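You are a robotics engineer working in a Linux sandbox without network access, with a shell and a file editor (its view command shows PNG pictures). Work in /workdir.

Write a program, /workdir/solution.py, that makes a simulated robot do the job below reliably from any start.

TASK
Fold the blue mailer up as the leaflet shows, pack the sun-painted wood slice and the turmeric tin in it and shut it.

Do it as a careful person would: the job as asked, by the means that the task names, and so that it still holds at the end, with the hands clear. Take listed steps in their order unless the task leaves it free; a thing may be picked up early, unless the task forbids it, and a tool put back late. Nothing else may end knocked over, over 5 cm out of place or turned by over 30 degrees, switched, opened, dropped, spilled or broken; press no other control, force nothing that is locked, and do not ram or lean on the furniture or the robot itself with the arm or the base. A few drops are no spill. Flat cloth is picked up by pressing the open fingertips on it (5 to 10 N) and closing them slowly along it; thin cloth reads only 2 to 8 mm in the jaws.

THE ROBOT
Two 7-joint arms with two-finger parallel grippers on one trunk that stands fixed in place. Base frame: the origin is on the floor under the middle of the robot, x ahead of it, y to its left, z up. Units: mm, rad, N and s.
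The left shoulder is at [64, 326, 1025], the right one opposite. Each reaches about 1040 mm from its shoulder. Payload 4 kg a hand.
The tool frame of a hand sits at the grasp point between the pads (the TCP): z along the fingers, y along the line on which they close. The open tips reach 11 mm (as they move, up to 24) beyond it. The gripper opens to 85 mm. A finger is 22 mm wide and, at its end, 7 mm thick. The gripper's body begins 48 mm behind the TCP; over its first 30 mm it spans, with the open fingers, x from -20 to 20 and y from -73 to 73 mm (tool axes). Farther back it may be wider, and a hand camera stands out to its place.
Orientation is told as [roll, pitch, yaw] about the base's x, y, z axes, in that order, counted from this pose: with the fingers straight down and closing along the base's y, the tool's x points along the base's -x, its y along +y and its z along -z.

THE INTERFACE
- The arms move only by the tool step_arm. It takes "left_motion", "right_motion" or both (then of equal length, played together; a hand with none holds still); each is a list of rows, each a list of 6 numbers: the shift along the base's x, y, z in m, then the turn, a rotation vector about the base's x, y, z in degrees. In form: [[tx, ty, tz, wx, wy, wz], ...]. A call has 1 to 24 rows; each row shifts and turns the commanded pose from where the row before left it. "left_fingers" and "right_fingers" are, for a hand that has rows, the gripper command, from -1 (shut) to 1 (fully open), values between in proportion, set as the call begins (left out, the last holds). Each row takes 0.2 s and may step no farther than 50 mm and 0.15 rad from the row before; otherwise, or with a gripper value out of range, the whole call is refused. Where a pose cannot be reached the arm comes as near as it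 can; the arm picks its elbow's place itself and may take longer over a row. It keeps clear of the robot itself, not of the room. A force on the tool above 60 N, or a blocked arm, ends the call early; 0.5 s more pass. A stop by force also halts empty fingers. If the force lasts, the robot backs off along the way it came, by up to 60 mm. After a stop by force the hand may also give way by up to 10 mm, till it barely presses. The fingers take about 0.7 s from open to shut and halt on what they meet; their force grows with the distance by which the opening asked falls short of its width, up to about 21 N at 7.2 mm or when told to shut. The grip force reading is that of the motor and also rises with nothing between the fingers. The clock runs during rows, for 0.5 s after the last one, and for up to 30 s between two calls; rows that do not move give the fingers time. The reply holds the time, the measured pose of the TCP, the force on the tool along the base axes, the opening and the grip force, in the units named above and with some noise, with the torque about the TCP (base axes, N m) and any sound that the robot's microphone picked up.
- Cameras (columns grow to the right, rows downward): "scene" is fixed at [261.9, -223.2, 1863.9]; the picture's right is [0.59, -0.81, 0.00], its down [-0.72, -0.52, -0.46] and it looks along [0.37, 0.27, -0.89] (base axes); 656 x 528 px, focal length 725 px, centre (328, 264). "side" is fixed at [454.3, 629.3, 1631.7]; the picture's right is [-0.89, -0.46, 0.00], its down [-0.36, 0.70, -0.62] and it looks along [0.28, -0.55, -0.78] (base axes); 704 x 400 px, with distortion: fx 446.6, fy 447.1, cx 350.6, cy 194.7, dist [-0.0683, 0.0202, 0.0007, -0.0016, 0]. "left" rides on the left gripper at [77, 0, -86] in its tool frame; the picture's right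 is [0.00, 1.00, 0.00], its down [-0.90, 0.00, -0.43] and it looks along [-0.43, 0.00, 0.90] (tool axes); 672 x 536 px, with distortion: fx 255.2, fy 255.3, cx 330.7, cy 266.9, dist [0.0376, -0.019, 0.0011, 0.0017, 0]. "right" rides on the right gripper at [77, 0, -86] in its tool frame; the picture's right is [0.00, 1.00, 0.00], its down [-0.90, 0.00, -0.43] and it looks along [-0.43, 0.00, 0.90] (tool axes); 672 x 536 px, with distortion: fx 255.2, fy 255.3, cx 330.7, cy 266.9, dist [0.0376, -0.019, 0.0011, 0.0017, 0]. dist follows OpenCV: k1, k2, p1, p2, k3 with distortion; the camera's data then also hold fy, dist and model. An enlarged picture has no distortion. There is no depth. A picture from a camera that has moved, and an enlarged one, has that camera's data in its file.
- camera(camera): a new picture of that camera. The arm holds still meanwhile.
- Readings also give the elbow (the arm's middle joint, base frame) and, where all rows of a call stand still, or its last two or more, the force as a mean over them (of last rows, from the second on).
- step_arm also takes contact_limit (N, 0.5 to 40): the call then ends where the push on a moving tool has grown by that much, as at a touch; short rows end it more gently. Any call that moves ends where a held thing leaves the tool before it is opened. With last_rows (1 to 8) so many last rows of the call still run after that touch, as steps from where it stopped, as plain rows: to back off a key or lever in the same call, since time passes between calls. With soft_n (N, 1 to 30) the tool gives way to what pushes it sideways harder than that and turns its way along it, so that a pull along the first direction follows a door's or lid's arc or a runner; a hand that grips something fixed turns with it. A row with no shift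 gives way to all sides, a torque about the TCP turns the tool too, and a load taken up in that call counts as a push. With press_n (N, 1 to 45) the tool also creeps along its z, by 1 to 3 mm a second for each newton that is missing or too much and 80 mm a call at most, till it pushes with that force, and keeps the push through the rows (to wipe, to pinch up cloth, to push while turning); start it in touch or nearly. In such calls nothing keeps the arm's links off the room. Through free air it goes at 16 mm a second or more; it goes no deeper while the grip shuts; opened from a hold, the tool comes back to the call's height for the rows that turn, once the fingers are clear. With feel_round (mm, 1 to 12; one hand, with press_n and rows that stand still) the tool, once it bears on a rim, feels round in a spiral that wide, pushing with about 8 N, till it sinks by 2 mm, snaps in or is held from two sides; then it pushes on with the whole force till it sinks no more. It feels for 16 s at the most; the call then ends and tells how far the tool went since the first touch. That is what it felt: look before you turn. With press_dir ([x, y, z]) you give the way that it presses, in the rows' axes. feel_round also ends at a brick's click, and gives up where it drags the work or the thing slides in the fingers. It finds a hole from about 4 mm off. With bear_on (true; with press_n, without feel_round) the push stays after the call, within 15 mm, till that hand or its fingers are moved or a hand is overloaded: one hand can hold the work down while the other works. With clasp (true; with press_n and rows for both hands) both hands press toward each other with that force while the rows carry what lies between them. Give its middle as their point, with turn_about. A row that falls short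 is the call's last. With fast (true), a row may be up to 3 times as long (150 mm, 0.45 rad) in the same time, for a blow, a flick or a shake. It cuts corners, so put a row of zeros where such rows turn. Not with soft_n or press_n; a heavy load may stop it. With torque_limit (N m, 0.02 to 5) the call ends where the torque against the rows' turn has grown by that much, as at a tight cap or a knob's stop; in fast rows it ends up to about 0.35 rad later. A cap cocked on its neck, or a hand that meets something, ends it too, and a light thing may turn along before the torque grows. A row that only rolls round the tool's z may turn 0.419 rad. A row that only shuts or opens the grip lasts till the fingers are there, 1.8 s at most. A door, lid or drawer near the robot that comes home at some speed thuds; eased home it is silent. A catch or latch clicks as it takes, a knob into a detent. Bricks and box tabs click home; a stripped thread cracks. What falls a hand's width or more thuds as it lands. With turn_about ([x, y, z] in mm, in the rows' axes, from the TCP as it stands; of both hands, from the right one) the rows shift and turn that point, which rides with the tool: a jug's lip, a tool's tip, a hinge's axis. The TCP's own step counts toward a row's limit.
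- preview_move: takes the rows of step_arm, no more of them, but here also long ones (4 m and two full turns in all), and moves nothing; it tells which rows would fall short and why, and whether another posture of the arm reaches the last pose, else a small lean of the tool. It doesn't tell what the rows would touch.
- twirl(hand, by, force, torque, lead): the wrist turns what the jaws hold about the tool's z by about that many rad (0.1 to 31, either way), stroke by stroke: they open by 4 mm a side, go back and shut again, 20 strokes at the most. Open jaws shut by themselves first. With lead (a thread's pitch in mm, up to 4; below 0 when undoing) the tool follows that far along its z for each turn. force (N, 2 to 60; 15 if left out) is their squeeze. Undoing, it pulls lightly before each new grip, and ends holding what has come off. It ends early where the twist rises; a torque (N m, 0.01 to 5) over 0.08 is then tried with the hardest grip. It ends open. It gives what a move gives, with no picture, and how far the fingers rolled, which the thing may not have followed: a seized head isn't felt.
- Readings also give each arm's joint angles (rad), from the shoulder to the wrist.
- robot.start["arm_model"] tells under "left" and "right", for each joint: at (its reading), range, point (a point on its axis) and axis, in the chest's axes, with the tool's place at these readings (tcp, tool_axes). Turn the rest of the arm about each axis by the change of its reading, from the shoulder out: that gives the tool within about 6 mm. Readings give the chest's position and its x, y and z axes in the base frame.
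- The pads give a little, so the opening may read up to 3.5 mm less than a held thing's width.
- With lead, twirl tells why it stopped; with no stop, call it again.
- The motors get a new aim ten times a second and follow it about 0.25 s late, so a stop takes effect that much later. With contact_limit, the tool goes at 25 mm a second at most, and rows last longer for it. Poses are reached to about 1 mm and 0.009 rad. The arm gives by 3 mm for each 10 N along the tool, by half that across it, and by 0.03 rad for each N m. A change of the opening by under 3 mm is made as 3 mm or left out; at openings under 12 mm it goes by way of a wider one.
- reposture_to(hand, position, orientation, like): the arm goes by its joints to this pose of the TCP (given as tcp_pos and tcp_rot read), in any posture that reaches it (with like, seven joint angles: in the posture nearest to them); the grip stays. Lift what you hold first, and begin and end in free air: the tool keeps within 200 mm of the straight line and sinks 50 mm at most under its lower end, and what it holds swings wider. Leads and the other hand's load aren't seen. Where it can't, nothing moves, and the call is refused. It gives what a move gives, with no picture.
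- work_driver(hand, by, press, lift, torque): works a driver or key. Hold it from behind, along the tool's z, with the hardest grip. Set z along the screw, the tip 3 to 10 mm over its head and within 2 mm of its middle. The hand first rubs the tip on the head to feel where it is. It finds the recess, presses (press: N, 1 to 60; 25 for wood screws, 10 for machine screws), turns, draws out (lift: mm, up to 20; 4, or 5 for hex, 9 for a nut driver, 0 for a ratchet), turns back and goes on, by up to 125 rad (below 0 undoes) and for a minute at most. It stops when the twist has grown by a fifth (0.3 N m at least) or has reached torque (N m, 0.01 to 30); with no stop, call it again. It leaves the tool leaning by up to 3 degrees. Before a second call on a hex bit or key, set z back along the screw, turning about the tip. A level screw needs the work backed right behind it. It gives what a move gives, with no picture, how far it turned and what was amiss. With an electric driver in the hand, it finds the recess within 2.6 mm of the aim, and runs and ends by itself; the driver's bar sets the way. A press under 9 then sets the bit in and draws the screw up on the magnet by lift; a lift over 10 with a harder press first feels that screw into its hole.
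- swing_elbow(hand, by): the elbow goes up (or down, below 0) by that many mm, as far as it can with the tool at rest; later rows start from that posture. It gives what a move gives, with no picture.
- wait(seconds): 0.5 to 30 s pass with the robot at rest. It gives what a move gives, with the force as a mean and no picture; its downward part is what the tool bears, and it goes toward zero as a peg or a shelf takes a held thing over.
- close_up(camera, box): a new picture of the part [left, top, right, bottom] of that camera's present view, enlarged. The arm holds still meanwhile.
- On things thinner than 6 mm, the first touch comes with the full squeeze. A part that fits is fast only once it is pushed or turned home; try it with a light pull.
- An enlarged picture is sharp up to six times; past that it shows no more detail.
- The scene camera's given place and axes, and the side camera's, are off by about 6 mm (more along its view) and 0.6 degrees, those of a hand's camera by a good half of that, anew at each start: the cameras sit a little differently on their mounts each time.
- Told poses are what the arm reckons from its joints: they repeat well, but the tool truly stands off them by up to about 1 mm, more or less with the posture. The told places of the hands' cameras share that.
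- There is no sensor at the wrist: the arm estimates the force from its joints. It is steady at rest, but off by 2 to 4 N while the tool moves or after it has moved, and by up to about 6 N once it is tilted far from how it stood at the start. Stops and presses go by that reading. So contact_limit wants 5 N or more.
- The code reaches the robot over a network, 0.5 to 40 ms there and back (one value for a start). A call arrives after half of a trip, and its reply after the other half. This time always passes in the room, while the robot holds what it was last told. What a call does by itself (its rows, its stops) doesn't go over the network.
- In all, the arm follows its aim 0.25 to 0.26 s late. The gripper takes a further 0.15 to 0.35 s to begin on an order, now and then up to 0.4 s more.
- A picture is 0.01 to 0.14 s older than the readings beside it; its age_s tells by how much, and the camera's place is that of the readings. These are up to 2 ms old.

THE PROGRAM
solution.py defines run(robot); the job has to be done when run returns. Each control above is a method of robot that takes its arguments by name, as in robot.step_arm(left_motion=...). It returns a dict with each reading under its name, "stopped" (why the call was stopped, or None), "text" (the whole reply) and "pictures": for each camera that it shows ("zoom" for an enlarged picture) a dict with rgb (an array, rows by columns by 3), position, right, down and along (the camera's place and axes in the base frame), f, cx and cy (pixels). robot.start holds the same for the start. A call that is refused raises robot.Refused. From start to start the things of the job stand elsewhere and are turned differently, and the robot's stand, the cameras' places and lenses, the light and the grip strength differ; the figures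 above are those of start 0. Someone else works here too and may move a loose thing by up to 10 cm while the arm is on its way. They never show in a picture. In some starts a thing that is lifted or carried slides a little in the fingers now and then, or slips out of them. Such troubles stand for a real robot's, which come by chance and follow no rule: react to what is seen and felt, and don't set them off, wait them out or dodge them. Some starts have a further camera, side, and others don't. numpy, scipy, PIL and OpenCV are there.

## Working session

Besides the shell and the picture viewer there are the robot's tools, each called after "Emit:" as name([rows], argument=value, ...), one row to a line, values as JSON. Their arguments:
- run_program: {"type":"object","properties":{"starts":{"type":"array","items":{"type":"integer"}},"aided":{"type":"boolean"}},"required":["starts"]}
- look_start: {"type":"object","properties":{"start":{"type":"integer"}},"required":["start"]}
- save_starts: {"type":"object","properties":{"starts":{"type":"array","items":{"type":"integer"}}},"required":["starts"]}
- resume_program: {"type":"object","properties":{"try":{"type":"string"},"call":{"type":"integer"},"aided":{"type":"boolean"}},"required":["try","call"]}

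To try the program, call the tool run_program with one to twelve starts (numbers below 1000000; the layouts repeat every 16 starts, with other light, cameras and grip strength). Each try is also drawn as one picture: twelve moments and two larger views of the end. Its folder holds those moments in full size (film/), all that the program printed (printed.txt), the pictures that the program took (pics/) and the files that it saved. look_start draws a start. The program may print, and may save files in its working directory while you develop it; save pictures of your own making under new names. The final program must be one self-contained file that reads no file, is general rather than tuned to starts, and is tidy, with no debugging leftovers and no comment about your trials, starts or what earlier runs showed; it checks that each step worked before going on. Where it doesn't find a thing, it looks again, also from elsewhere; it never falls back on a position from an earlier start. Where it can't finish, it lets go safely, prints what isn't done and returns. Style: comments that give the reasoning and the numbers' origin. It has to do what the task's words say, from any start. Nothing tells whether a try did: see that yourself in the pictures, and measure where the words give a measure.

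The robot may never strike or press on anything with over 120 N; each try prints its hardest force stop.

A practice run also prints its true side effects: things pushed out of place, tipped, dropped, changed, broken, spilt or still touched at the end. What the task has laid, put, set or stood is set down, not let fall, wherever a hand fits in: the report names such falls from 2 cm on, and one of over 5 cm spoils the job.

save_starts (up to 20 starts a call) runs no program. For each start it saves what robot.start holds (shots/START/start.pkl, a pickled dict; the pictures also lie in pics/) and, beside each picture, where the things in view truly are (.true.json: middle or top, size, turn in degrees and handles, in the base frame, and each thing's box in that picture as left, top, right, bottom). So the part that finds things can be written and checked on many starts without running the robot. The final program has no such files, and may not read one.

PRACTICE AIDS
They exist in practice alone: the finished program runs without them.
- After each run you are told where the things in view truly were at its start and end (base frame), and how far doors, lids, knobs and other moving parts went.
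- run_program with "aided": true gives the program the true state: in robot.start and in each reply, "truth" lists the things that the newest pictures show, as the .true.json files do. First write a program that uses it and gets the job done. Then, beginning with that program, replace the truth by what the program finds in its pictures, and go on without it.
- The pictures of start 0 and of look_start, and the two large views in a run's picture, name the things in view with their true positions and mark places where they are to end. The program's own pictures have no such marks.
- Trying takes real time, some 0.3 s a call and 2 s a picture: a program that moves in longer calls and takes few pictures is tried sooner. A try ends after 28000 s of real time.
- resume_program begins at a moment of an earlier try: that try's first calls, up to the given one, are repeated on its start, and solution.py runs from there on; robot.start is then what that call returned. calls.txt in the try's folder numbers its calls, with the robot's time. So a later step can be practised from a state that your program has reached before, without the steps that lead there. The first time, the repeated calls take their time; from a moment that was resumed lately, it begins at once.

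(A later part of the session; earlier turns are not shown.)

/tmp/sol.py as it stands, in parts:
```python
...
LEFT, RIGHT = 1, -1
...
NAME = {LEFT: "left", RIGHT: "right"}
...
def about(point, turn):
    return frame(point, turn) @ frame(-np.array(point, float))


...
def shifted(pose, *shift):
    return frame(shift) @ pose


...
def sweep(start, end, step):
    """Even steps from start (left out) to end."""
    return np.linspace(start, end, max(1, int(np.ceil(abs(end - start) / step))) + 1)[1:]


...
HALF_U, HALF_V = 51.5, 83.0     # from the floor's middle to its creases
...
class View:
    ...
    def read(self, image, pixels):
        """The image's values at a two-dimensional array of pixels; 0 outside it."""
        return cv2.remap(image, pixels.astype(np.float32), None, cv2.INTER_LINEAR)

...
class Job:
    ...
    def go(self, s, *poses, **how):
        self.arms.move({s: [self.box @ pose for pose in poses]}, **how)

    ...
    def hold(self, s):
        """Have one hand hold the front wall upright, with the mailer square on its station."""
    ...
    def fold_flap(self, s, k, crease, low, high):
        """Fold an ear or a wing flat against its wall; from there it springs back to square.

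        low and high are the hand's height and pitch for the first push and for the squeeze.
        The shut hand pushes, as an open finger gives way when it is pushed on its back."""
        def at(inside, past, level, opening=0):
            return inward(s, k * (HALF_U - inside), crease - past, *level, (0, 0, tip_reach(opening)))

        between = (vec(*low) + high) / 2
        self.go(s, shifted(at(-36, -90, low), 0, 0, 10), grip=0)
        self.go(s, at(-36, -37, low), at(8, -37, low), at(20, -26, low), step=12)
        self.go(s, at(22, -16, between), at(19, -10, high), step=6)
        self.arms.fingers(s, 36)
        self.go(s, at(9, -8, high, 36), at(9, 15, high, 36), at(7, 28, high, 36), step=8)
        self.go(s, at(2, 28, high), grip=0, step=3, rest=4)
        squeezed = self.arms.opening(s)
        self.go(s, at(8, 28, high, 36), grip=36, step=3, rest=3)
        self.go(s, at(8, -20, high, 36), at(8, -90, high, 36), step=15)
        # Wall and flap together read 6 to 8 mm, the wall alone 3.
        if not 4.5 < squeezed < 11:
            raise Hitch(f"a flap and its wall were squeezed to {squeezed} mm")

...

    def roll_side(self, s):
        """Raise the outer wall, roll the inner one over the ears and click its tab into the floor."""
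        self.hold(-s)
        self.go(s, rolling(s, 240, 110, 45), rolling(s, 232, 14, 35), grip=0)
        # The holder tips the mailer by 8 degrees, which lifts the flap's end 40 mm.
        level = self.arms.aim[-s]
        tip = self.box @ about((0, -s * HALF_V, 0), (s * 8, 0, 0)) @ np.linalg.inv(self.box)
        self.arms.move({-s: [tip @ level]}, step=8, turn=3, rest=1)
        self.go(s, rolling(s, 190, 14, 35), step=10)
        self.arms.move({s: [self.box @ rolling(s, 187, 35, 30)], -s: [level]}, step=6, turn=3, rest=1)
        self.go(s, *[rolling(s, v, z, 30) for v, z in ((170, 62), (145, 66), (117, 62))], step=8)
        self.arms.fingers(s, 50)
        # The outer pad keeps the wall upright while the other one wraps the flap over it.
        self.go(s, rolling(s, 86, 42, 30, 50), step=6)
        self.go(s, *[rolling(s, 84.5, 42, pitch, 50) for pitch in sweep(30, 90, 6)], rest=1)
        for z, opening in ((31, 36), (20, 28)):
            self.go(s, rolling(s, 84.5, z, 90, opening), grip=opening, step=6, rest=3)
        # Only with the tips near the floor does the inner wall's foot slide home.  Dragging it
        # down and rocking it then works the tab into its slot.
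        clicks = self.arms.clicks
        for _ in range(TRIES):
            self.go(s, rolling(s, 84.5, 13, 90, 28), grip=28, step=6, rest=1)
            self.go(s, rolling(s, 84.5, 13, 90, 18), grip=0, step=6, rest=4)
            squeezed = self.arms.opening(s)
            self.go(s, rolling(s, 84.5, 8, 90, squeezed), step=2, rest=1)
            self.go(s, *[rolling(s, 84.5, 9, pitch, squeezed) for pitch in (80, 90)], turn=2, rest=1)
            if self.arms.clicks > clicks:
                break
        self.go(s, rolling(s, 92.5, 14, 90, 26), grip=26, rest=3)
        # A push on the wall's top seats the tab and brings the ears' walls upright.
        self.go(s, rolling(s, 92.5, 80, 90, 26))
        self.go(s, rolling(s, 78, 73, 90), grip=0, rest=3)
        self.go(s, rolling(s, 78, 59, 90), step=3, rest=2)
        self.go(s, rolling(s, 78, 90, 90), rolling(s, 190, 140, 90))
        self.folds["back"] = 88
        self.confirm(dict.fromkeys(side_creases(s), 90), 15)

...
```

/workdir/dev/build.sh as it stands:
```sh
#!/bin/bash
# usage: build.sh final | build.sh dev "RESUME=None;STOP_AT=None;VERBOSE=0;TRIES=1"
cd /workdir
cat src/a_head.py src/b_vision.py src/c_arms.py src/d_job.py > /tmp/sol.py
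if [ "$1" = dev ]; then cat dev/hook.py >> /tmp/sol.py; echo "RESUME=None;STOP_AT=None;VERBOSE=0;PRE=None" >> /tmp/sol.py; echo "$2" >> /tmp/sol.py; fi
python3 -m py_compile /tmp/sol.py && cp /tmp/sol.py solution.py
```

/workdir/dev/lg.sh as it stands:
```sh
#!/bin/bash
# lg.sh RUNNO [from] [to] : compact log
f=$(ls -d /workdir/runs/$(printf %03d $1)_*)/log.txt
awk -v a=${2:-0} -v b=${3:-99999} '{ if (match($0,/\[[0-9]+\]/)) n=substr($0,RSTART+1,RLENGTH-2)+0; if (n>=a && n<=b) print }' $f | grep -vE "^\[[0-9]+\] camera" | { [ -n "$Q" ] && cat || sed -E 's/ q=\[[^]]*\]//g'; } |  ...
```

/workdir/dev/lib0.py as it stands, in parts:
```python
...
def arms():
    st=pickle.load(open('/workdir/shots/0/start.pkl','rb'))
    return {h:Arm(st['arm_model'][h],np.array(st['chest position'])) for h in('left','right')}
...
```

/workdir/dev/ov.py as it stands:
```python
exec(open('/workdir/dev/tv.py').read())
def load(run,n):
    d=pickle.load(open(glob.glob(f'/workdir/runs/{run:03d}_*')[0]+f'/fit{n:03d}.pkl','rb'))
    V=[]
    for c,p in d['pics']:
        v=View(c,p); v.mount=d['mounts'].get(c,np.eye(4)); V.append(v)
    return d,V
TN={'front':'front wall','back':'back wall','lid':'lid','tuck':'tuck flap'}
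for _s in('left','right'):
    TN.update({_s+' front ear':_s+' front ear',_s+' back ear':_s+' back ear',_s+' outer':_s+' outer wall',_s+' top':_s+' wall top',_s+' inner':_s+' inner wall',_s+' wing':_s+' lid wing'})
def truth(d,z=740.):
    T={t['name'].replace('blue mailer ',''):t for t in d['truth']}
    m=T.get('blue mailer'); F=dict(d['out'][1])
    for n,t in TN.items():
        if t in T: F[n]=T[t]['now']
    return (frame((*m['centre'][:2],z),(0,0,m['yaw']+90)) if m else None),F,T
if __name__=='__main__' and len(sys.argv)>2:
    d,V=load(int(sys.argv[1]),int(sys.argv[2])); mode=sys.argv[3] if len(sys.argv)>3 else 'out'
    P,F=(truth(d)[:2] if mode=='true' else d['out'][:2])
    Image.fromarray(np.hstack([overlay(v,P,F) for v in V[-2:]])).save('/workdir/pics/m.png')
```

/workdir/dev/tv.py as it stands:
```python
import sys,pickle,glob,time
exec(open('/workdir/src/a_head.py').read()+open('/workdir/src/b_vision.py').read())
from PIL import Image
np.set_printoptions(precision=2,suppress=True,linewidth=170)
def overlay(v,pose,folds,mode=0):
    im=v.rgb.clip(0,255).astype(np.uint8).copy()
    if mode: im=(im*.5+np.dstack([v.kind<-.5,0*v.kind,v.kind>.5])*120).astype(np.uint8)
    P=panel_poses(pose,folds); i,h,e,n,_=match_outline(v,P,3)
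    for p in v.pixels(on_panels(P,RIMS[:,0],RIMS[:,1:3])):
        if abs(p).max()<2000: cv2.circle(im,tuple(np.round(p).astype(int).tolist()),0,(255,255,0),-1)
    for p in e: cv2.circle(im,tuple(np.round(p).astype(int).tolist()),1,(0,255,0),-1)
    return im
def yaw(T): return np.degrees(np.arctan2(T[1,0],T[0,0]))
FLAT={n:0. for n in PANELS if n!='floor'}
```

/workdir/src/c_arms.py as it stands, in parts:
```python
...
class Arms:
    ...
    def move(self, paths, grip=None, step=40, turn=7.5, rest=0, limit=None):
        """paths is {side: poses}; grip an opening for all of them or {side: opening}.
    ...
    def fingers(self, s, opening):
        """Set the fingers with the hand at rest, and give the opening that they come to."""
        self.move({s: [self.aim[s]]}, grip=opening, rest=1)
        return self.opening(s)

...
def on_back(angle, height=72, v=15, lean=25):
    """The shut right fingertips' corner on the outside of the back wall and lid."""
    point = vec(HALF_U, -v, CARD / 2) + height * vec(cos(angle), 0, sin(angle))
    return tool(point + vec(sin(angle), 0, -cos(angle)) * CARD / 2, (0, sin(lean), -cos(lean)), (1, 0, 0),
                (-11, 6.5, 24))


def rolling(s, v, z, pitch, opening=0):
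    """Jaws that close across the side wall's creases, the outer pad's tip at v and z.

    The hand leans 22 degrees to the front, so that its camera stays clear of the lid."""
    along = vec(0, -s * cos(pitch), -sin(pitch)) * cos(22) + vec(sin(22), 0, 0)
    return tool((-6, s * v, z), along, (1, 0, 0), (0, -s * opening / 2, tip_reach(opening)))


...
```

```bash
cd /workdir; dev/lg.sh 35 150 215
```

```text
[154] FIT q=0.89 [581.2 -1.3 740.6] -0.4 err=[1.2 0.7] -0.4 front=89 back=78 lfe=87(91) lbe=91 rfe=89 rbe=88(92)
==== [154] rolling the right side real=1
[155] roll_side:1063 r d=[0. 0.2 0.1] F=[-3 1 -1] w=0.0 | box=580,-2,0 front=90 back=78 lfe=91 lbe=94 rfe=91 slice=[696 347 748] c tin=[742 -374 748] 
[156] roll_side:1067 l d=[-1.1 0.5 0.7] F=[2 0 -1] w=3.2 | box=580,-1,0,tilt8 lo=7 
[157] roll_side:1068 r d=[-0.2 0.5 0.2] F=[-3 1 -1] w=0.0 | box=580,-1,0,tilt8 
[158] roll_side:1069 l d=[-1.2 0.8 1.2] F=[1 2 2] w=3.2 r d=[-0.2 0.8 0.3] F=[-3 0 -3] w=0.0 | box=580,-3,0,tilt1 lo=1 rbe=92 ro=18 rt=7 ri=6 
[159] roll_side:1070 r d=[0.1 0.1 0.9] F=[-3 -1 -1] w=0.0 | box=580,-2,0,tilt1 ro=66 rt=3 ri=2 
[160] roll_side:1071 r d=[-0.2 -0.4 0.4] F=[-4 0 -2] w=50.5 | box=580,-2,0,tilt1 ro=77 
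[161] roll_side:1073 r d=[0.9 -1.3 1.5] F=[-3 -3 0] w=52.4 | box=581,0,0 rfe=99 ro=91 rt=33 ri=11 
[162] roll_side:1074 r d=[-0.6 0.6 1.5] F=[-1 0 1] w=51.3 | box=581,-1,0 rfe=96 rbe=98 rt=74 ri=46 
[163] roll_side:1076 r d=[-0.6 0.7 0.9] F=[0 0 1] w=36.7 | box=580,-1,0 rfe=92 rbe=95 rt=70 ri=70 
[164] roll_side:1076 r d=[0.3 0.1 2.1] F=[-1 1 1] w=27.5 | box=581,-1,0 rbe=93 ri=88 STOP stopped in row 3 (right hand): the held thing left the tool
[165] roll_side:1076 r d=[-0.2 0.2 0.8] F=[-2 1 0] w=28.9 | box=580,-1,0 rbe=92 rt=68 
[166] roll_side:1081 r d=[-0.5 0.5 0.5] F=[-1 2 1] w=28.4 | box=580,-1,0 ri=92 
[167] roll_side:1082 r d=[-0.1 -2.2 -0.8] F=[-2 -2 -2] w=9.7 | box=581,1,0 rfe=90 rbe=90 ri=112 
[168] roll_side:1084 r d=[0.1 1.7 3.8] F=[-3 1 4] w=9.7 | box=581,1,0 back=80 
[169] roll_side:1085 r d=[0.1 0.3 2.3] F=[-2 0 1] w=9.2 | box=581,-1,0 rt=66 ri=114 
[170] roll_side:1081 r d=[0.1 0.5 -0.] F=[-2 -1 -3] w=28.9 | box=580,-1,0 rt=58 ri=101 
[171] roll_side:1082 r d=[0.4 -2.3 -0.3] F=[-1 -1 -2] w=9.2 | box=580,0,0 rt=62 ri=118 
[172] roll_side:1084 r d=[0.6 1.8 4.5] F=[-3 2 4] w=9.2 | box=580,0,0 
[173] roll_side:1085 r d=[0.6 0.4 2.9] F=[-3 -1 4] w=9.2 | box=580,-1,0 
[174] roll_side:1088 r d=[0.3 0.4 0.5] F=[-2 1 -2] w=26.5 | box=580,-2,0 rt=60 ri=109 
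[175] roll_side:1090 r d=[0.6 -1.2 0.8] F=[-2 2 -2] w=26.5 | box=580,-1,0 rbe=88 ro=52 rt=39 ri=70 
[176] roll_side:1091 r d=[0.7 0.2 0.6] F=[-2 0 -2] w=0.0 | box=580,-2,0 ro=40 rt=41 ri=76 
[177] roll_side:1092 r d=[0.4 2.2 7.8] F=[-5 1 11] w=0.0 | box=580,-1,0 rbe=92 ri=81 
[178] roll_side:1093 r d=[-0.1 0.2 0.5] F=[-1 2 -2] w=0.0 | box=580,-1,0 rt=38 ri=69 
[179] stand_by:669 r d=[-0.5 -0.1 0.3] F=[-1 0 0] w=85.3 | box=580,-1,0 
[180] FIT q=0.70 [581.8 -0.2 740.6] -0.2 err=[1.8 0.8] -0.2 front=89 back=80 lfe=87(91) lbe=91(94) rfe=89 rbe=87(91) ro=40 rt=111 ri=90(69)
[180] FIT q=0.87 [581.7 0.3 740.6] -0.2 err=[1.7 1.3] -0.2 front=89 back=80 lfe=87(91) lbe=91 rfe=89 rbe=87(91) ro=43 rt=5 ri=95(69)
[181] withdraw:684 l d=[-0.9 1.3 43.2] F=[3 2 0] w=2.7 | box=580,-2,0 STOP stopped in row 3 (left hand): the force on the tool changed by as much as was asked
[182] withdraw:689 l d=[0.1 0. 0.1] F=[3 2 0] w=18.9 | box=580,-2,0 front=88 
[183] withdraw:695 l d=[-1.3 -0.9 -0.3] F=[2 2 0] w=18.9 | box=580,-2,0 
[184] withdraw:695 r d=[0.4 0. 0.6] F=[-2 0 -1] w=85.3 | box=580,-2,0 
[185] straighten:657 l d=[-0.2 -1.7 -0.4] F=[2 2 0] w=18.9 | box=580,-2,0 
[186] straighten:658 l d=[-0.1 0.2 -0.5] F=[2 1 0] w=18.9 | box=580,-2,0 
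[187] straighten:657 r d=[-0.4 -0.7 0.7] F=[-1 1 -1] w=85.3 | box=580,-2,0 
[188] straighten:658 r d=[0.4 0.4 0.6] F=[-1 1 -1] w=85.3 | box=580,-2,0 
[189] stand_by:669 l d=[0.3 0.1 0.2] F=[0 2 1] w=84.8 r d=[-0.4 0.3 -0.2] F=[-2 2 -1] w=85.3 | box=580,-2,0 
[191] FIT q=0.91 [581.7 -0.4 740.6] -0.4 err=[1.7 1.6] -0.4 front=87 back=80 lfe=87(91) lbe=91 rfe=89 rbe=86(91) ro=42 rt=6(38) ri=97(69)
[192] pinch:943 l d=[-0.1 0.8 0.7] F=[2 3 1] w=34.3 | box=580,-2,0 
[193] pinch:944 l d=[-0.6 0.1 0.] F=[2 1 2] w=34.3 | box=580,-2,0 
[194] pinch:945 l d=[0. -0. -0.4] F=[3 2 0] w=34.3 | box=580,-2,0 
[195] pinch:946 l d=[-1. -0. -0.6] F=[2 1 0] w=2.7 | box=580,-2,0 
[196] hold:1025 l d=[-0.9 -0.2 -0.5] F=[0 2 0] w=2.7 | box=580,-2,0 
[197] hold:1027 l d=[-0.9 0.2 -0.2] F=[0 3 0] w=2.7 | box=580,-2,-1 
[198] FIT q=0.91 [581.6 -0.7 740.6] -0.5 err=[1.6 1.3] 0.5 front=89 back=80 lfe=87(91) lbe=91(94) rfe=89 rbe=86(91) ro=42 rt=6 ri=98(69)
[199] roll_side:1063 r d=[0.2 -1.2 -0.6] F=[-3 0 -2] w=0.0 | box=580,-2,0 
[200] roll_side:1067 l d=[-0.1 0.1 -0.2] F=[2 1 0] w=2.7 | box=581,0,0,tilt8 front=90 lo=7 
[201] roll_side:1068 r d=[0.7 -0.1 -0.2] F=[-3 1 -2] w=0.0 | box=581,0,0,tilt7 
[202] roll_side:1069 l d=[-0.1 0.1 -0.2] F=[1 4 0] w=2.7 r d=[1.1 -0.7 -0.5] F=[-4 -1 -2] w=0.0 | box=581,-1,0 lo=1 
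[203] roll_side:1070 r d=[0.5 -0.7 0.] F=[-2 0 -3] w=0.0 | box=581,-1,0 ro=42 
[204] roll_side:1071 r d=[0.9 -1.5 -0.7] F=[-2 0 0] w=49.1 | box=581,-1,0 ro=18 rt=45 ri=80 
[205] roll_side:1073 r d=[0. -0.4 0.4] F=[-4 -1 -1] w=49.1 | box=581,-1,0 rfe=95 ro=25 rt=54 ri=101 
[206] roll_side:1074 r d=[0.7 -1. -0.2] F=[0 1 0] w=49.7 | box=581,-1,0 rt=52 
[207] roll_side:1076 r d=[0.3 -1.3 -0.6] F=[0 0 -1] w=36.5 | box=581,-1,0 rt=57 ri=108 
[208] roll_side:1076 r d=[0.5 -0.7 0.2] F=[-1 1 0] w=28.4 | box=581,-1,0 rfe=92 ro=30 rt=63 ri=115 
[209] roll_side:1081 r d=[0.7 -0.4 0.7] F=[-1 1 3] w=28.4 | box=581,-1,0 ro=26 rt=65 ri=118 
[210] roll_side:1082 r d=[0.4 -2.6 -0.8] F=[-1 -1 0] w=3.2 | box=581,0,-1 ro=32 
[211] roll_side:1084 r d=[0.2 2.5 3.8] F=[-2 4 7] w=2.7 | box=580,-2,-1 ro=30 
[212] roll_side:1085 r d=[0. 1.7 2.3] F=[-1 2 4] w=3.2 | box=580,-2,0 rfe=90 ro=25 
[213] roll_side:1081 r d=[-0.4 -0.2 -0.] F=[-1 3 -1] w=27.5 | box=580,-2,-1 
[214] roll_side:1082 r d=[0.9 -2.9 -0.3] F=[0 -2 -1] w=3.2 | box=580,0,-1 ro=32 rt=63 
[215] roll_side:1084 r d=[1. 2.2 4.3] F=[0 2 6] w=2.7 | box=580,-2,-1 rbe=91 ri=120 
```

```bash
cd /workdir; cat > dev/ed.py <<'E'
class Ed:
    def __init__(s,f): s.p='/workdir/src/'+{'a':'a_head','b':'b_vision','c':'c_arms','d':'d_job'}[f]+'.py'; s.s=open(s.p).read()
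    def rep(s,a,b):
        assert s.s.count(a)==1,(s.s.count(a),a)
        s.s=s.s.replace(a,b); open(s.p,'w').write(s.s)
    def cut(s,a,b,new):
        assert s.s.count(a)==1,(s.s.count(a),a)
        i=s.s.index(a); j=s.s.index(b,i); s.s=s.s[:i]+new+s.s[j:]; open(s.p,'w').write(s.s)
E
python3 - <<'E'
exec(open('/workdir/dev/ed.py').read())
e=Ed('d')
e.rep('''        self.go(s, at(8, 28, high, 36), grip=36, step=3, rest=3)
        self.go(s, at(8, -20, high, 36), at(8, -90, high, 36), step=15)
''','''        # The outer pad stays on the wall, which the flap's spring would otherwise lever outward.
        self.go(s, at(12, 28, high, 24), grip=24, step=3, rest=3)
        self.go(s, at(12, -20, high, 24), step=8)
        self.go(s, at(12, -90, high, 24))
''')
e.cut('    def roll_side(self, s):',"        # A push on the wall's top seats",'''    def square_back(self):
        """Nudge the back wall upright: leaning out, it lifts its ears, and they prop a side open."""
        behind = shifted(on_back(self.folds["back"], 45, 60, 45), 12, 0, 0)
        self.go(RIGHT, shifted(behind, 10, -110, 40), behind, grip=0, step=25)
        self.go(RIGHT, on_back(93, 45, 60, 45), step=4, rest=1)
        self.go(RIGHT, behind, shifted(behind, 10, -110, 40), step=25)
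        self.folds["back"] = 86

    def raise_side(self, s):
        """Get under a flat side flap and push it up to about 70 degrees."""
        self.go(s, rolling(s, 240, 110, 45), rolling(s, 232, 14, 35), grip=0)
        # The holder tips the mailer by 8 degrees, which lifts the flap's end 40 mm.
        level = self.arms.aim[-s]
        tip = self.box @ about((0, -s * HALF_V, 0), (s * 8, 0, 0)) @ np.linalg.inv(self.box)
        self.arms.move({-s: [tip @ level]}, step=8, turn=3, rest=1)
        self.go(s, rolling(s, 190, 14, 35), step=10)
        self.arms.move({s: [self.box @ rolling(s, 187, 35, 30)], -s: [level]}, step=6, turn=3, rest=1)
        self.go(s, *[rolling(s, v, z, 30) for v, z in ((170, 62), (145, 66), (117, 62))], step=8)
        self.arms.fingers(s, 50)

    def roll_side(self, s):
        """Raise the outer wall, roll the inner one over the ears and click its tab into the floor."""
        self.hold(-s)
        if s == RIGHT and self.folds["back"] < 84:
            self.square_back()
        if self.folds[NAME[s] + " outer"] < 15:
            self.raise_side(s)
        else:   # it has been rolled before and stands curled: the open jaws go round it
            self.go(s, rolling(s, 230, 100, 40, 75), rolling(s, 175, 24, 30, 75), grip=75)
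            self.go(s, *[rolling(s, v, z, 30, 75) for v, z in ((130, 20), (103, 30), (88, 40))], step=8)
        # The outer pad keeps the wall upright while the other one wraps the flap over it.
        self.go(s, rolling(s, 86, 42, 30, 50), grip=50, step=6)
        self.go(s, *[rolling(s, 84.5, 42, pitch, 50) for pitch in sweep(30, 90, 6)], rest=1)
        for z, opening in ((31, 36), (20, 28)):
            self.go(s, rolling(s, 84.5, z, 90, opening), grip=opening, step=6, rest=3)
        # Only with the tips near the floor does the inner wall's foot slide home; rocking the
        # shut fingers then walks it down into the slot.
        self.go(s, rolling(s, 84.5, 12, 90, 28), step=6)
        self.go(s, rolling(s, 84.5, 12, 90, 14), grip=0, step=6, rest=4)
        clicks = self.arms.clicks
        for _ in range(3):
            self.go(s, *[rolling(s, 84.5, 10, pitch, 12) for pitch in (80, 90)], turn=2, rest=1)
            if self.arms.clicks > clicks:
                break
        self.go(s, rolling(s, 92.5, 14, 90, 26), grip=26, rest=3)
''')
e.rep('''        clicks = self.arms.clicks
        for _ in range(3):''','''        for _ in range(3):''')
e.rep('''        # Only with the tips near the floor does''','''        clicks = self.arms.clicks
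        # Only with the tips near the floor does''')
E
dev/build.sh dev "RESUME=('034_start0',153);TRIES=2;PRE='job.arms.resync([RIGHT]);job.look()'"
```

```text
(no output)
```

Emit:
resume_program(try="034_start0", call=153, aided=true)

```text
start 0: the program ran to its end; ended at 531 s after 159 calls; force stops 0; side effects: none; picture: runs/036_start0/film.png
truly, at the start (base frame, mm): blue mailer middle [622.0, 9.0, 741.0], turned -89.0 degrees; sun-painted wood slice middle [696.0, 347.0, 748.0], turned -61.0 degrees; blue mailer inside top [626.0, 9.0, 743.0], turned -89.0 degrees; turmeric tin middle [814.0, -197.0, 748.0], turned -102.0 degrees; blue mailer left inner wall middle [619.0, 186.0, 741.0], turned to -0.0 degrees (shut 90.0, open 0.0); blue mailer left front ear middle [541.0, 110.0, 741.0], turned to -0.0 degrees (shut 90.0, open 0.0); blue mailer left wall top middle [620.0, 154.0, 741.0], turned to -0.0 degrees (shut 90.0, open 0.0); blue mailer left outer wall middle [620.0, 122.0, 741.0], turned to -0.0 degrees (shut 90.0, open 0.0); blue mailer front wall middle [541.0, 7.0, 741.0], turned to 0.0 degrees (shut 90.0, open 0.0); blue mailer left back ear middle [700.0, 112.0, 741.0], turned to 0.0 degrees (shut 90.0, open 0.0)
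truly, at the end (base frame, mm): blue mailer middle [579.0, -2.0, 741.0], turned -91.0 degrees; sun-painted wood slice middle [598.0, -31.0, 751.0], turned -98.0 degrees; turmeric tin middle [574.0, 30.0, 751.0], turned -79.0 degrees; blue mailer right wall top middle [578.0, -82.0, 801.0], turned to 84.4 degrees (shut 90.0, open 0.0); blue mailer left wall top middle [580.0, 79.0, 800.0], turned to 93.7 degrees (shut 90.0, open 0.0); blue mailer left outer wall middle [580.0, 82.0, 771.0], turned to 89.5 degrees (shut 90.0, open 0.0); blue mailer right outer wall middle [578.0, -85.0, 771.0], turned to 89.6 degrees (shut 90.0, open 0.0); blue mailer right inner wall middle [578.0, -78.0, 772.0], turned to 94.9 degrees (shut 90.0, open 0.0); blue mailer right back ear middle [606.0, -82.0, 769.0], turned to 89.5 degrees (shut 90.0, open 0.0); blue mailer left inner wall middle [580.0, 75.0, 771.0], turned to 85.6 degrees (shut 90.0, open 0.0); blue mailer right lid wing middle [579.0, -73.0, 777.0], turned to 91.2 degrees (shut 90.0, open 0.0); blue mailer left back ear middle [609.0, 78.0, 769.0], turned to 89.5 degrees (shut 90.0, open 0.0); blue mailer left lid wing middle [581.0, 69.0, 777.0], turned to 94.4 degrees (shut 90.0, open 0.0); blue mailer right front ear middle [548.0, -81.0, 770.0], turned to 89.4 degrees (shut 90.0, open 0.0); blue mailer lid middle [579.0, -2.0, 798.0], turned to 91.5 degrees (shut 90.0, open 0.0); blue mailer back wall middle [630.0, -2.0, 771.0], turned to 91.1 degrees (shut 90.0, open 0.0)
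truly, parts that move: blue mailer left inner wall turns from 90 (shut) to 0 (open) degrees: -0 at the start, -0 to 108 on the way, 85.6 at the end; blue mailer left front ear turns from 90 (shut) to 0 (open) degrees: -0 at the start, -0 to 91.5 on the way, 89.4 at the end; blue mailer left wall top turns from 90 (shut) to 0 (open) degrees: -0 at the start, -0 to 99.3 on the way, 93.7 at the end; blue mailer left outer wall turns from 90 (shut) to 0 (open) degrees: -0 at the start, -0 to 90.5 on the way, 89.5 at the end; blue mailer front wall turns from 90 (shut) to 0 (open) degrees: 0 at the start, 0 to 91.3 on the way, 89.3 at the end; blue mailer left back ear turns from 90 (shut) to 0 (open) degrees: 0 at the start, 0 to 93.7 on the way, 89.5 at the end; blue mailer back wall turns from 90 (shut) to 0 (open) degrees: 77.7 at the start, 77.7 to 92.7 on the way, 91.1 at the end; blue mailer right front ear turns from 90 (shut) to 0 (open) degrees: 91.4 at the start, 89.4 to 94.7 on the way, 89.4 at the end
The mailer is folded, packed and shut.
```

```bash
cd /workdir; dev/lg.sh 36 150 290
```

```text
[154] FIT q=0.88 [581.1 -1.3 740.6] -0.4 err=[1.1 0.7] -0.4 front=89 back=78 lfe=87(91) lbe=91 rfe=89 rbe=88(92)
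==== [154] rolling the right side real=2
[155] square_back:1065 r d=[0.7 -1.6 1.3] F=[-3 2 -1] w=0.0 | box=580,-2,0 front=90 back=84 lfe=91 lbe=94 rfe=91 rbe=92 slice=[696 347 748] c tin=[742 -374 748] 
[156] square_back:1066 r d=[0.1 -0.9 -0.3] F=[-1 1 -1] w=0.0 | box=579,-2,-1 back=93 rw=2 
[157] square_back:1067 r d=[-0.8 -0.8 0.2] F=[-3 1 -2] w=0.0 | box=579,-2,-1 back=86 
[158] raise_side:1072 r d=[-0.6 -0.9 -0.] F=[-3 1 -1] w=0.0 | box=580,-2,-1 back=84 
[159] raise_side:1076 l d=[-1.8 0.4 0.4] F=[1 1 1] w=3.2 | box=579,-1,-1,tilt8 lo=7 
[160] raise_side:1077 r d=[-0.7 -0.2 -0.3] F=[-2 0 -1] w=0.0 | box=580,-1,-1,tilt8 
[161] raise_side:1078 l d=[-1.3 0.8 1.4] F=[2 2 2] w=3.2 r d=[-0.3 -0.8 -0.4] F=[-4 0 -4] w=0.0 | box=580,-3,0,tilt1 lo=1 ro=17 rt=7 ri=6 
[162] raise_side:1079 r d=[-0.3 -1.4 0.4] F=[-3 -1 -2] w=0.0 | box=580,-2,0,tilt1 ro=65 rt=3 ri=2 
[163] raise_side:1080 r d=[-0.5 -1.2 0.] F=[-4 0 -2] w=50.5 | box=580,-3,0,tilt1 ro=77 
[164] roll_side:1093 r d=[0.7 -2.6 -0.] F=[-4 -3 -1] w=52.4 | box=581,0,0 rfe=95 ro=91 rt=33 ri=11 
[165] roll_side:1094 r d=[-1.2 -0.2 0.6] F=[-2 1 1] w=50.0 | box=580,-2,0 rfe=93 rt=90 ri=28 
[166] roll_side:1096 r d=[-0.7 -0.8 0.6] F=[-1 2 1] w=36.5 | box=580,-2,0 rbe=89 rt=92 ri=48 
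[167] roll_side:1096 r d=[-1.1 -0.2 0.7] F=[-2 2 -1] w=28.9 | box=580,-2,0 ri=63 
[168] roll_side:1100 r d=[-0.4 -1.3 0.1] F=[-1 1 -1] w=28.9 | box=580,-2,0 rt=94 ri=67 
[169] roll_side:1101 r d=[-0.3 -2. 0.7] F=[-2 -1 1] w=9.2 | box=580,-1,0 rfe=90 rt=71 ri=109 
[170] roll_side:1103 r d=[-0.6 -1.5 2.1] F=[0 -1 2] w=9.2 | box=580,-1,0 rt=78 ri=102 
[171] roll_side:1103 r d=[-0.9 -1.1 1.1] F=[-1 -1 2] w=9.2 | box=579,-1,0 back=88 rt=82 ri=98 heard: click
[172] roll_side:1106 r d=[-0.5 -1.2 -0.6] F=[0 0 -2] w=26.5 | box=580,-2,0 
[173] roll_side:1108 r d=[-0.7 -1.3 0.] F=[-2 1 -2] w=26.5 | box=580,-2,0 
[174] roll_side:1109 r d=[-1. -1.1 -0.1] F=[-1 2 -2] w=0.0 | box=580,-2,0 
[175] roll_side:1110 r d=[-0.3 -0.3 6.4] F=[-3 1 10] w=0.0 | box=580,-2,0 rt=85 ri=95 
[176] roll_side:1111 r d=[-0.3 -1. 0.1] F=[-1 0 -2] w=0.0 | box=580,-2,0 
[177] stand_by:669 r d=[-1. -1.8 0.1] F=[-2 0 -1] w=84.8 | box=580,-2,0 
[178] FIT q=0.79 [581. -0.7 740.6] -0.7 err=[1. 1.3] -0.7 front=86(90) back=89 lfe=87(91) lbe=90(94) rfe=89 rbe=87 ro=89 rt=90(85) ri=90(95)
[178] FIT q=0.28 [593.6 8.3 740.6] -6.0 err=[13.6 10.3] -6.0 front=82(90) back=90 lfe=87(91) lbe=91 rfe=89 rbe=88 ro=54(90) rt=90(85) ri=90(95)
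==== [178] rolling the left side real=194
[179] let_go:674 l d=[-1.2 1. 0.6] F=[2 2 1] w=30.0 | box=580,-2,0 
[180] let_go:675 l d=[-1.2 1.3 0.7] F=[1 1 -1] w=30.0 | box=580,-2,0 
[181] stand_by:669 l d=[-1.5 1.3 0.8] F=[0 1 0] w=85.3 | box=580,-2,0 
[183] FIT q=0.85 [581.2 -1. 740.6] -0.8 err=[1.2 1.] -0.8 front=88 back=89 lfe=87(91) lbe=89(94) rfe=89 rbe=87 ro=89 rt=90(85) ri=90(95)
[183] FIT q=0.86 [581.2 -1.1 740.6] -0.8 err=[1.2 0.9] -0.8 front=88 back=89 lfe=87(91) lbe=89(94) rfe=89 rbe=84(89) ro=89 rt=90(85) ri=90(95)
[184] pinch:943 r d=[0.1 -0. 0.2] F=[-1 0 -2] w=34.0 | box=580,-2,0 
[185] pinch:944 r d=[-0.4 1.2 -0.1] F=[-2 1 -2] w=34.0 | box=580,-2,0 
[186] pinch:945 r d=[-0.1 1. 0.] F=[-3 1 -1] w=34.0 | box=580,-2,0 
[187] pinch:946 r d=[-0.1 1.2 -0.1] F=[-3 1 -1] w=3.2 | box=580,-2,-1 
[188] hold:1025 r d=[-0.2 1.1 0.] F=[-3 1 -1] w=2.7 | box=581,-2,-1 
[189] hold:1027 r d=[-0.6 1.7 -0.1] F=[-3 0 -2] w=2.7 | box=581,-1,0 
[190] FIT q=0.97 [583.5 -0.9 740.6] -0.5 err=[2.5 0.1] -0.5 front=89 back=89 lfe=86(91) lbe=88(94) rfe=89 rbe=84(89) ro=89 rt=90(85) ri=90(95)
[191] raise_side:1072 l d=[0.1 -0.1 -1.3] F=[0 2 0] w=0.0 | box=581,-1,0 
[192] raise_side:1076 r d=[-0.5 1.6 0.] F=[-2 1 0] w=2.7 | box=581,-2,0,tilt8 
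[193] raise_side:1077 l d=[-0.1 0. -0.5] F=[2 2 0] w=0.0 | box=582,-3,0,tilt8 
[194] raise_side:1078 l d=[-0.1 0.6 -1.2] F=[2 1 -2] w=0.0 r d=[-0.4 1.1 0.5] F=[-2 -1 -1] w=2.7 | box=582,-1,0,tilt1 lo=18 lt=7 li=6 
[195] raise_side:1079 l d=[-0.1 0.1 -0.4] F=[2 4 0] w=0.0 | box=581,-2,0 lo=66 lt=3 li=2 
[196] raise_side:1080 l d=[0. 0.5 -0.3] F=[3 2 -1] w=50.0 | box=582,-1,0 lo=78 
[197] roll_side:1093 l d=[1.5 1.9 -0.2] F=[4 6 0] w=52.1 | box=582,-4,-1 lo=90 lt=32 li=11 
[198] roll_side:1094 l d=[-0.1 -0.1 -0.1] F=[0 4 2] w=50.8 | box=582,-2,-1 lt=99 li=17 
[199] roll_side:1096 l d=[0.9 0.3 -0.4] F=[2 1 1] w=35.9 | box=581,-2,0 li=41 
[200] roll_side:1096 l d=[0.6 -0.1 -0.1] F=[0 2 2] w=29.2 | box=582,-2,0 li=56 
[201] roll_side:1100 l d=[0.9 0.2 0.5] F=[0 0 4] w=28.9 | box=582,-2,0 lbe=92 li=60 
[202] roll_side:1101 l d=[1.3 2.1 1.3] F=[3 1 4] w=9.2 | box=582,-2,0 lfe=90 lbe=90 lt=72 li=108 
[203] roll_side:1103 l d=[1.4 1.3 2.2] F=[0 4 7] w=9.2 | box=582,-2,0 lt=81 li=100 heard: click
[204] roll_side:1106 l d=[0.2 -0.7 -0.5] F=[1 2 1] w=26.5 | box=582,-2,0 
[205] roll_side:1108 l d=[0.5 -0.2 0.] F=[2 1 0] w=26.5 | box=582,-2,0 
[206] roll_side:1109 l d=[-0.1 -0.1 -0.4] F=[2 3 2] w=0.0 | box=582,-2,0 
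[207] roll_side:1110 l d=[0.3 -1. 5.5] F=[-2 2 12] w=0.0 | box=582,-2,0 lt=90 li=89 
[208] roll_side:1111 l d=[0.5 -0. -0.1] F=[1 2 0] w=0.0 | box=582,-2,0 back=89 
[209] stand_by:669 l d=[0.1 0.3 -0.4] F=[1 3 0] w=84.8 | box=582,-2,0 
[210] FIT q=0.88 [583.1 -0.7 740.6] -0.5 err=[1.1 1.3] -0.5 front=87(90) back=90 lfe=86(89) lbe=88 lo=89 lt=90 li=90 rfe=89 rbe=84(89) ro=90 rt=90(85) ri=90(95)
==== [210] packing the wood slice real=369
[211] let_go:674 r d=[-0.2 1. 0.] F=[-2 2 -1] w=30.0 | box=582,-2,0 
[212] let_go:675 r d=[-0.6 1. 0.] F=[-1 2 -1] w=30.0 | box=582,-2,0 
[213] stand_by:669 r d=[-1.3 1.3 -0.4] F=[-1 1 -2] w=85.3 | box=582,-2,0 
[215] FIT q=0.90 [583.2 -0.8 740.6] -0.5 err=[1.2 1.2] -0.5 front=87 back=90 lfe=81(89) lbe=88 lo=90 lt=90 li=90 rfe=88 rbe=82(89) ro=90 rt=91(85) ri=90(95)
[215] THING wood slice left r=56 None true=[696.0, 347.0, 748.0]
[215] THING wood slice right r=56 None true=[696.0, 347.0, 748.0]
[216] pick_up:805 l d=[0.9 -1.1 0.5] F=[-1 3 -1] w=84.8 | box=582,-2,0 
[217] THING wood slice left r=130 [696.6 347. 757.1] true=[696.0, 347.0, 748.0]
[218] pick_up:805 l d=[0.6 -0.4 0.1] F=[2 2 2] w=84.8 | box=582,-2,0 
[219] THING wood slice left r=130 [694.6 346. 757.1] true=[696.0, 347.0, 748.0]
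[220] pick_up:813 l d=[0.7 0.1 -0.5] F=[2 3 2] w=84.8 | box=582,-2,0 
[221] pick_up:814 l d=[0.7 -0.1 0.4] F=[1 2 2] w=53.7 | box=582,-2,0 
[222] pack:883 l d=[0.8 0.1 1.] F=[1 2 0] w=53.7 | box=582,-2,0 slice=[573 209 761] 
[223] pack:884 l d=[0.7 1.1 -0.2] F=[0 2 0] w=53.7 | box=582,-2,0 slice=[601 -31 806] 
[224] pack:886 l d=[-0.1 1. 0.8] F=[2 3 1] w=53.7 | box=582,-2,0 slice=[601 -31 769] 
[225] pack:887 l d=[0.4 1.1 0.5] F=[2 2 2] w=53.7 | box=582,-2,0 slice=[601 -31 757] 
[226] pack:888 l d=[0.3 1.1 0.5] F=[2 2 2] w=62.4 | box=582,-2,0 slice=[601 -31 751] 
[227] pack:889 l d=[1.1 1.1 0.7] F=[0 0 -2] w=62.4 | box=582,-2,0 
[228] pack:890 l d=[-0.1 1.8 0.9] F=[1 1 1] w=62.4 | box=582,-2,0 
[229] stand_by:669 l d=[0.2 1.3 1.6] F=[3 2 0] w=85.3 | box=582,-2,0 
[231] FIT q=0.87 [583.1 -0.8 740.6] -0.4 err=[1.1 1.2] -0.4 front=87 back=90 lfe=81(89) lbe=88 lo=90 lt=90 li=90 rfe=88 rbe=82(89) ro=90 rt=91(85) ri=90(95)
[231] THING wood slice left r=56 [601.9 -29.9 759.8] true=[601.0, -31.0, 751.0]
==== [231] packing the turmeric tin real=428
[233] FIT q=0.85 [583.3 -0.9 740.6] -0.5 err=[1.3 1.1] -0.5 front=87 back=90 lfe=81(89) lbe=88 lo=89 lt=91 li=90 rfe=88 rbe=82(89) ro=90 rt=91(85) ri=90(95)
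[233] FIT q=0.85 [583.3 -0.9 740.6] -0.5 err=[1.3 1.1] -0.5 front=87 back=90 lfe=81(89) lbe=88 lo=89 lt=91 li=90 rfe=82(89) rbe=82(89) ro=90 rt=91(85) ri=90(95)
[233] THING turmeric tin left r=56 None true=[742.0, -374.0, 748.0]
[233] THING turmeric tin left r=56 None true=[742.0, -374.0, 748.0]
[233] THING turmeric tin right r=56 None true=[742.0, -374.0, 748.0]
[233] THING turmeric tin right r=56 None true=[742.0, -374.0, 748.0]
[234] pick_up:805 r d=[1.8 0.2 0.8] F=[-1 0 -1] w=85.3 | box=582,-2,0 
[235] THING turmeric tin right r=130 [741.3 -371.2 757.1] true=[742.0, -374.0, 748.0]
[236] pick_up:805 r d=[1.4 0.5 0.3] F=[-1 0 -1] w=85.3 | box=582,-2,0 
[237] THING turmeric tin right r=130 [741.3 -371.2 757.1] true=[742.0, -374.0, 748.0]
[238] pick_up:813 r d=[0.9 -0.2 0.] F=[0 0 -1] w=85.3 | box=582,-2,0 
[239] pick_up:814 r d=[1.4 0.3 0.] F=[0 0 -2] w=52.4 | box=582,-2,0 c tin=[744 -372 749] 
[240] pack:883 r d=[0.9 0.4 0.9] F=[-1 1 -2] w=52.4 | box=582,-2,0 c tin=[569 -211 761] 
[241] pack:884 r d=[1.6 0.2 0.8] F=[-2 2 -1] w=52.4 | box=582,-2,0 c tin=[576 28 808] 
[242] pack:886 r d=[1.9 -0. 0.1] F=[-2 0 -2] w=52.4 | box=582,-2,0 c tin=[576 28 769] 
[243] pack:887 r d=[1.7 -0. 0.7] F=[-1 2 -2] w=52.4 | box=582,-2,0 c tin=[576 28 758] 
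[244] pack:888 r d=[1.7 -0. 0.7] F=[-2 2 -2] w=61.3 | box=582,-2,0 c tin=[576 29 751] 
[245] pack:889 r d=[2.2 0.4 0.8] F=[-2 2 -2] w=61.3 | box=582,-2,0 
[246] pack:890 r d=[1.9 0. 1.4] F=[-1 1 -1] w=61.3 | box=582,-2,0 
[247] stand_by:669 r d=[2. -1.1 1.9] F=[-2 1 -2] w=85.3 | box=582,-2,0 
[249] FIT q=0.84 [583.2 -1. 740.6] -0.5 err=[1.2 1.] -0.5 front=86 back=90 lfe=81(89) lbe=88 lo=89 lt=91 li=90 rfe=81(89) rbe=82(89) ro=90 rt=92(85) ri=90(95)
[249] FIT q=0.83 [583.3 -1. 740.6] -0.6 err=[1.3 1.] -0.6 front=86 back=90 lfe=81(89) lbe=88 lo=89 lt=91 li=90 rfe=81(89) rbe=82(89) ro=90 rt=92(85) ri=90(95)
[249] THING turmeric tin left r=56 None true=[576.0, 29.0, 751.0]
[249] THING turmeric tin left r=56 None true=[576.0, 29.0, 751.0]
[249] THING turmeric tin right r=56 [577.5 30.1 759.8] true=[576.0, 29.0, 751.0]
==== [249] folding the tuck flap real=483
[250] pinch:943 r d=[-0.2 -0.6 0.] F=[-2 0 -2] w=34.3 | box=582,-2,0 
[251] pinch:944 r d=[0.4 0.9 -0.5] F=[-1 1 -1] w=34.3 | box=582,-2,0 
[252] pinch:945 r d=[-0.3 1.2 -0.9] F=[-2 1 -2] w=34.3 | box=582,-2,0 
[253] pinch:946 r d=[0.1 0. -0.8] F=[-1 0 -2] w=3.2 | box=582,-2,0,tilt2 slice=[601 -31 754] c tin=[576 30 753] 
[254] hold:1025 r d=[-0.3 0.6 -0.7] F=[-2 0 -1] w=2.7 | box=583,-1,0 slice=[602 -31 751] 
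[255] hold:1027 r d=[-0.8 0.5 -0.7] F=[-2 0 -1] w=2.7 | box=581,-1,-1 
[256] FIT q=0.96 [582.6 -0.4 740.6] -0.7 err=[1.6 0.6] 0.3 front=87(90) back=90 lfe=81(89) lbe=88 lo=89 lt=91 li=90 rfe=81(89) rbe=82(89) ro=90 rt=92(85) ri=90(95)
[257] fold_tuck:1119 l d=[1.2 0.2 1.1] F=[3 3 -1] w=85.3 | box=581,-1,-1 
[258] pinch:943 l d=[0.9 0.3 1.3] F=[0 4 1] w=34.3 | box=581,-1,0 
[259] pinch:944 l d=[0.8 0.4 0.7] F=[2 3 1] w=34.3 | box=581,-1,0 
[260] pinch:945 l d=[0.6 0.4 1.] F=[2 2 0] w=34.3 | box=581,-1,0 
[261] pinch:946 l d=[0.4 0.3 1.2] F=[2 2 0] w=2.7 | box=581,-1,0 
[262] fold_tuck:1121 l d=[0.5 -0.3 1.] F=[0 1 0] w=3.2 | box=583,-1,-1,tilt1 tuck=114 c tin=[578 30 752] 
[263] fold_tuck:1122 l d=[0.9 0.2 0.7] F=[2 2 0] w=2.7 | box=582,-2,-1 tuck=57 
[264] fold_tuck:1123 l d=[0.8 0.2 0.7] F=[2 1 0] w=24.0 | box=582,-2,-1 
[265] fold_tuck:1124 l d=[1.4 0.3 1.] F=[1 2 -1] w=24.0 | box=582,-2,-1 
[266] straighten:657 l d=[0.4 -0.5 2.2] F=[1 1 -2] w=24.0 | box=582,-1,-1 
[267] straighten:658 l d=[0.3 0.5 0.6] F=[2 0 -1] w=24.0 | box=582,-1,-1 
[268] stand_by:669 l d=[-0.8 -1.2 -0.6] F=[3 3 0] w=85.3 | box=582,-1,-1 
[269] FIT q=0.89 [583.4 -0.5 740.6] -0.6 err=[1.4 0.5] 0.4 front=87(90) back=89 tuck=57 lfe=81(89) lbe=83 lo=89 lt=91 li=90 rfe=81(89) rbe=82(89) ro=90 rt=92(85) ri=90(95)
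==== [269] folding the left wing real=633
[270] fold_flap:1039 l d=[0.3 0.3 0.4] F=[1 4 0] w=0.0 | box=582,-1,-1 
[271] fold_flap:1040 l d=[1.4 1.8 0.9] F=[5 6 0] w=0.0 | box=582,-2,0,tilt1 lid=5 lw=32 slice=[601 -32 753] c tin=[576 29 753] 
[272] fold_flap:1041 l d=[0.7 2.5 0.7] F=[2 7 -1] w=0.0 | box=584,-4,-2,tilt1 lw=53 slice=[603 -34 753] c tin=[579 27 753] 
[273] fold_flap:1042 l d=[1.1 2. 0.7] F=[4 4 0] w=36.7 | box=583,-1,0,tilt3 front=91 lid=9 lw=60 slice=[602 -31 755] c tin=[577 30 755] 
[274] fold_flap:1043 l d=[-0.1 0.9 1.] F=[2 4 0] w=35.9 | box=583,-2,-1 lid=-1 lw=137 slice=[602 -32 751] c tin=[578 29 752] 
[275] fold_flap:1044 l d=[0.2 1. 0.6] F=[2 3 0] w=6.8 | box=582,-1,-1 lw=172 
[276] fold_flap:1047 l d=[0.2 0.5 0.4] F=[4 3 1] w=24.0 | box=582,-1,-1 lw=144 
[277] fold_flap:1048 l d=[-0.5 0.7 0.3] F=[4 1 1] w=23.5 | box=582,-1,0 lw=95 slice=[601 -30 751] c tin=[576 31 752] 
[278] fold_flap:1049 l d=[-0.2 0.2 0.3] F=[2 2 0] w=23.5 | box=582,-1,0 
[279] stand_by:669 l d=[0.3 0.2 0.5] F=[4 2 -2] w=85.3 | box=582,-1,0 
[280] FIT q=0.92 [582.6 0.6 740.6] -0.7 err=[0.6 1.6] -0.7 front=87(90) back=90 tuck=57 lfe=82(89) lbe=84 lo=90 lt=91 li=90 lw=101 rfe=81(89) rbe=82(89) ro=89 rt=92(85) ri=90(95)
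==== [280] folding the right wing real=711
[281] let_go:674 r d=[-0.2 0.5 -0.6] F=[-2 1 -2] w=30.0 | box=582,-1,0 
[282] let_go:675 r d=[-0.9 0. -0.5] F=[-2 1 -3] w=30.0 | box=582,-1,0 
[283] stand_by:669 r d=[-0.4 0.1 -0.9] F=[-1 1 -1] w=85.3 | box=582,-1,0 
[285] FIT q=0.83 [582.9 0.4 740.6] -0.9 err=[0.9 1.4] -0.9 front=86 back=90 tuck=57 lfe=82(89) lbe=83(89) lo=90 lt=91 li=90 lw=99(95) rfe=80(89) rbe=82(89) ro=89 rt=92(85) ri=90(95)
[285] FIT q=0.83 [582.9 0.4 740.6] -0.9 err=[0.9 1.4] -0.9 front=86 back=90 tuck=57 lfe=82(89) lbe=83(89) lo=90 lt=91 li=90 lw=100(95) rfe=80(89) rbe=82(89) ro=89 rt=92(85) ri=90(95)
[286] press_rim:1132 l d=[0.6 0.7 -0.4] F=[2 3 1] w=68.3 | box=582,-1,0 
[287] press_rim:1133 l d=[0.5 -0.5 10.2] F=[0 4 18] w=68.3 | box=582,-1,0 
[288] fold_flap:1039 r d=[-0.6 0.6 -0.] F=[-5 1 -1] w=0.0 | box=582,-1,0 
[289] fold_flap:1040 r d=[0.3 -0. 1.1] F=[-2 0 -1] w=0.0 | box=581,-1,-1,tilt1 lid=6 rw=37 
[290] fold_flap:1041 r d=[-0.5 -1.5 1.5] F=[-4 -4 0] w=0.0 | box=581,-1,-1,tilt2 lt=92 li=87 rw=53 slice=[601 -31 755] 
```

```bash
cd /workdir; dev/lg.sh 36 291 400
```

```text
[291] fold_flap:1042 r d=[0.2 -3.1 2.3] F=[-2 -2 -1] w=36.5 | box=580,-2,-1,tilt2 lid=9 rw=60 slice=[599 -32 754] 
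[292] fold_flap:1043 r d=[-1.4 1.3 0.2] F=[-3 -1 -2] w=35.9 | box=581,-2,-1,tilt1 lid=-1 rw=143 
[293] fold_flap:1044 r d=[-0.7 1.2 0.2] F=[-3 1 0] w=7.6 | box=581,-2,-1 rw=172 slice=[600 -32 751] c tin=[576 29 751] 
[294] fold_flap:1047 r d=[-0.8 0.9 -0.1] F=[-3 0 -2] w=24.8 | box=581,-2,-1 lid=0 rw=146 
[295] fold_flap:1048 r d=[-0.2 0.8 0.3] F=[-2 2 0] w=24.3 | box=581,-2,-1 rw=91 
[296] fold_flap:1049 r d=[-0.9 0.4 0.2] F=[-3 0 -1] w=24.3 | box=581,-2,-1 
[297] fold_wing:1145 l d=[0.2 0.4 -0.4] F=[3 3 1] w=68.3 | box=581,-2,-1 
[298] stand_by:669 l d=[0.3 0.2 0.3] F=[0 2 0] w=85.3 r d=[-0.1 1.4 -0.3] F=[-2 1 -2] w=84.8 | box=581,-2,-1 
[300] FIT q=0.80 [582.3 -0.8 740.6] -1.2 err=[1.3 1.2] -0.2 front=86 back=89 tuck=58 lfe=81(89) lbe=83(89) lo=90 lt=91 li=90(86) lw=100(94) rfe=80(89) rbe=82(89) ro=89 rt=92(85) ri=90(95) rw=82(91)
[300] FIT q=0.80 [582.3 -0.8 740.6] -1.2 err=[1.3 1.2] -0.2 front=86 back=89 tuck=58 lfe=81(89) lbe=83(89) lo=90 lt=91 li=90(86) lw=100(94) rfe=80(89) rbe=82(89) ro=89 rt=92(85) ri=90(95) rw=82(91)
==== [300] shutting the lid real=787
[301] press_rim:1132 l d=[0.1 -0.2 -1.4] F=[2 2 0] w=68.3 | box=581,-2,-1 
[302] press_rim:1133 l d=[-0.5 -1.4 9.9] F=[0 3 18] w=68.3 | box=581,-2,-1 
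[303] shut:1156 r d=[-0.2 0.4 0.2] F=[0 1 -2] w=40.5 | box=581,-2,-1 
[304] shut:1157 r d=[-1. 0.4 1.1] F=[-2 1 2] w=40.8 | box=581,-2,-1 lid=49 tuck=112 
[305] shut:1157 r d=[1.7 -0.6 1.6] F=[2 0 1] w=40.0 | box=580,-2,-1 front=89 lid=65 tuck=105 
[306] shut:1158 l d=[0.1 -0.1 -0.5] F=[2 1 -2] w=68.3 | box=579,-1,-1 
[307] shut:1162 r d=[1. 0.1 0.7] F=[0 1 1] w=39.2 | box=579,-2,-1 back=91 lid=92 tuck=88 slice=[598 -31 751] c tin=[574 30 751] 
[308] shut:1163 r d=[0.9 -0.7 0.7] F=[0 0 -3] w=39.2 | box=579,-2,-1 
[309] shut:1164 r d=[1. -0.4 0.8] F=[0 1 -2] w=39.2 | box=579,-2,-1 
[310] stand_by:669 l d=[-0.5 -0.5 0.2] F=[2 2 -1] w=85.3 r d=[0.6 -0.7 0.5] F=[-1 2 -2] w=84.8 | box=579,-2,-1 
[312] FIT q=0.85 [580.4 -0.5 740.6] -1.2 err=[1.4 1.5] -0.2 front=86 back=90 lid=114(92) tuck=90 lfe=81 lbe=83(90) lo=89 lt=91 li=90(86) lw=100(94) rfe=80(89) rbe=83(90) ro=89 rt=93(84) ri=90(95) rw=8
[312] FIT q=0.87 [580.4 -0.6 740.6] -1.2 err=[1.4 1.4] -0.2 front=86 back=91 lid=89 tuck=90 lfe=81 lbe=83(90) lo=89 lt=91 li=90(86) lw=100(94) rfe=80(89) rbe=83(90) ro=89 rt=93(84) ri=90(95) rw=82(91)
END real=842
```

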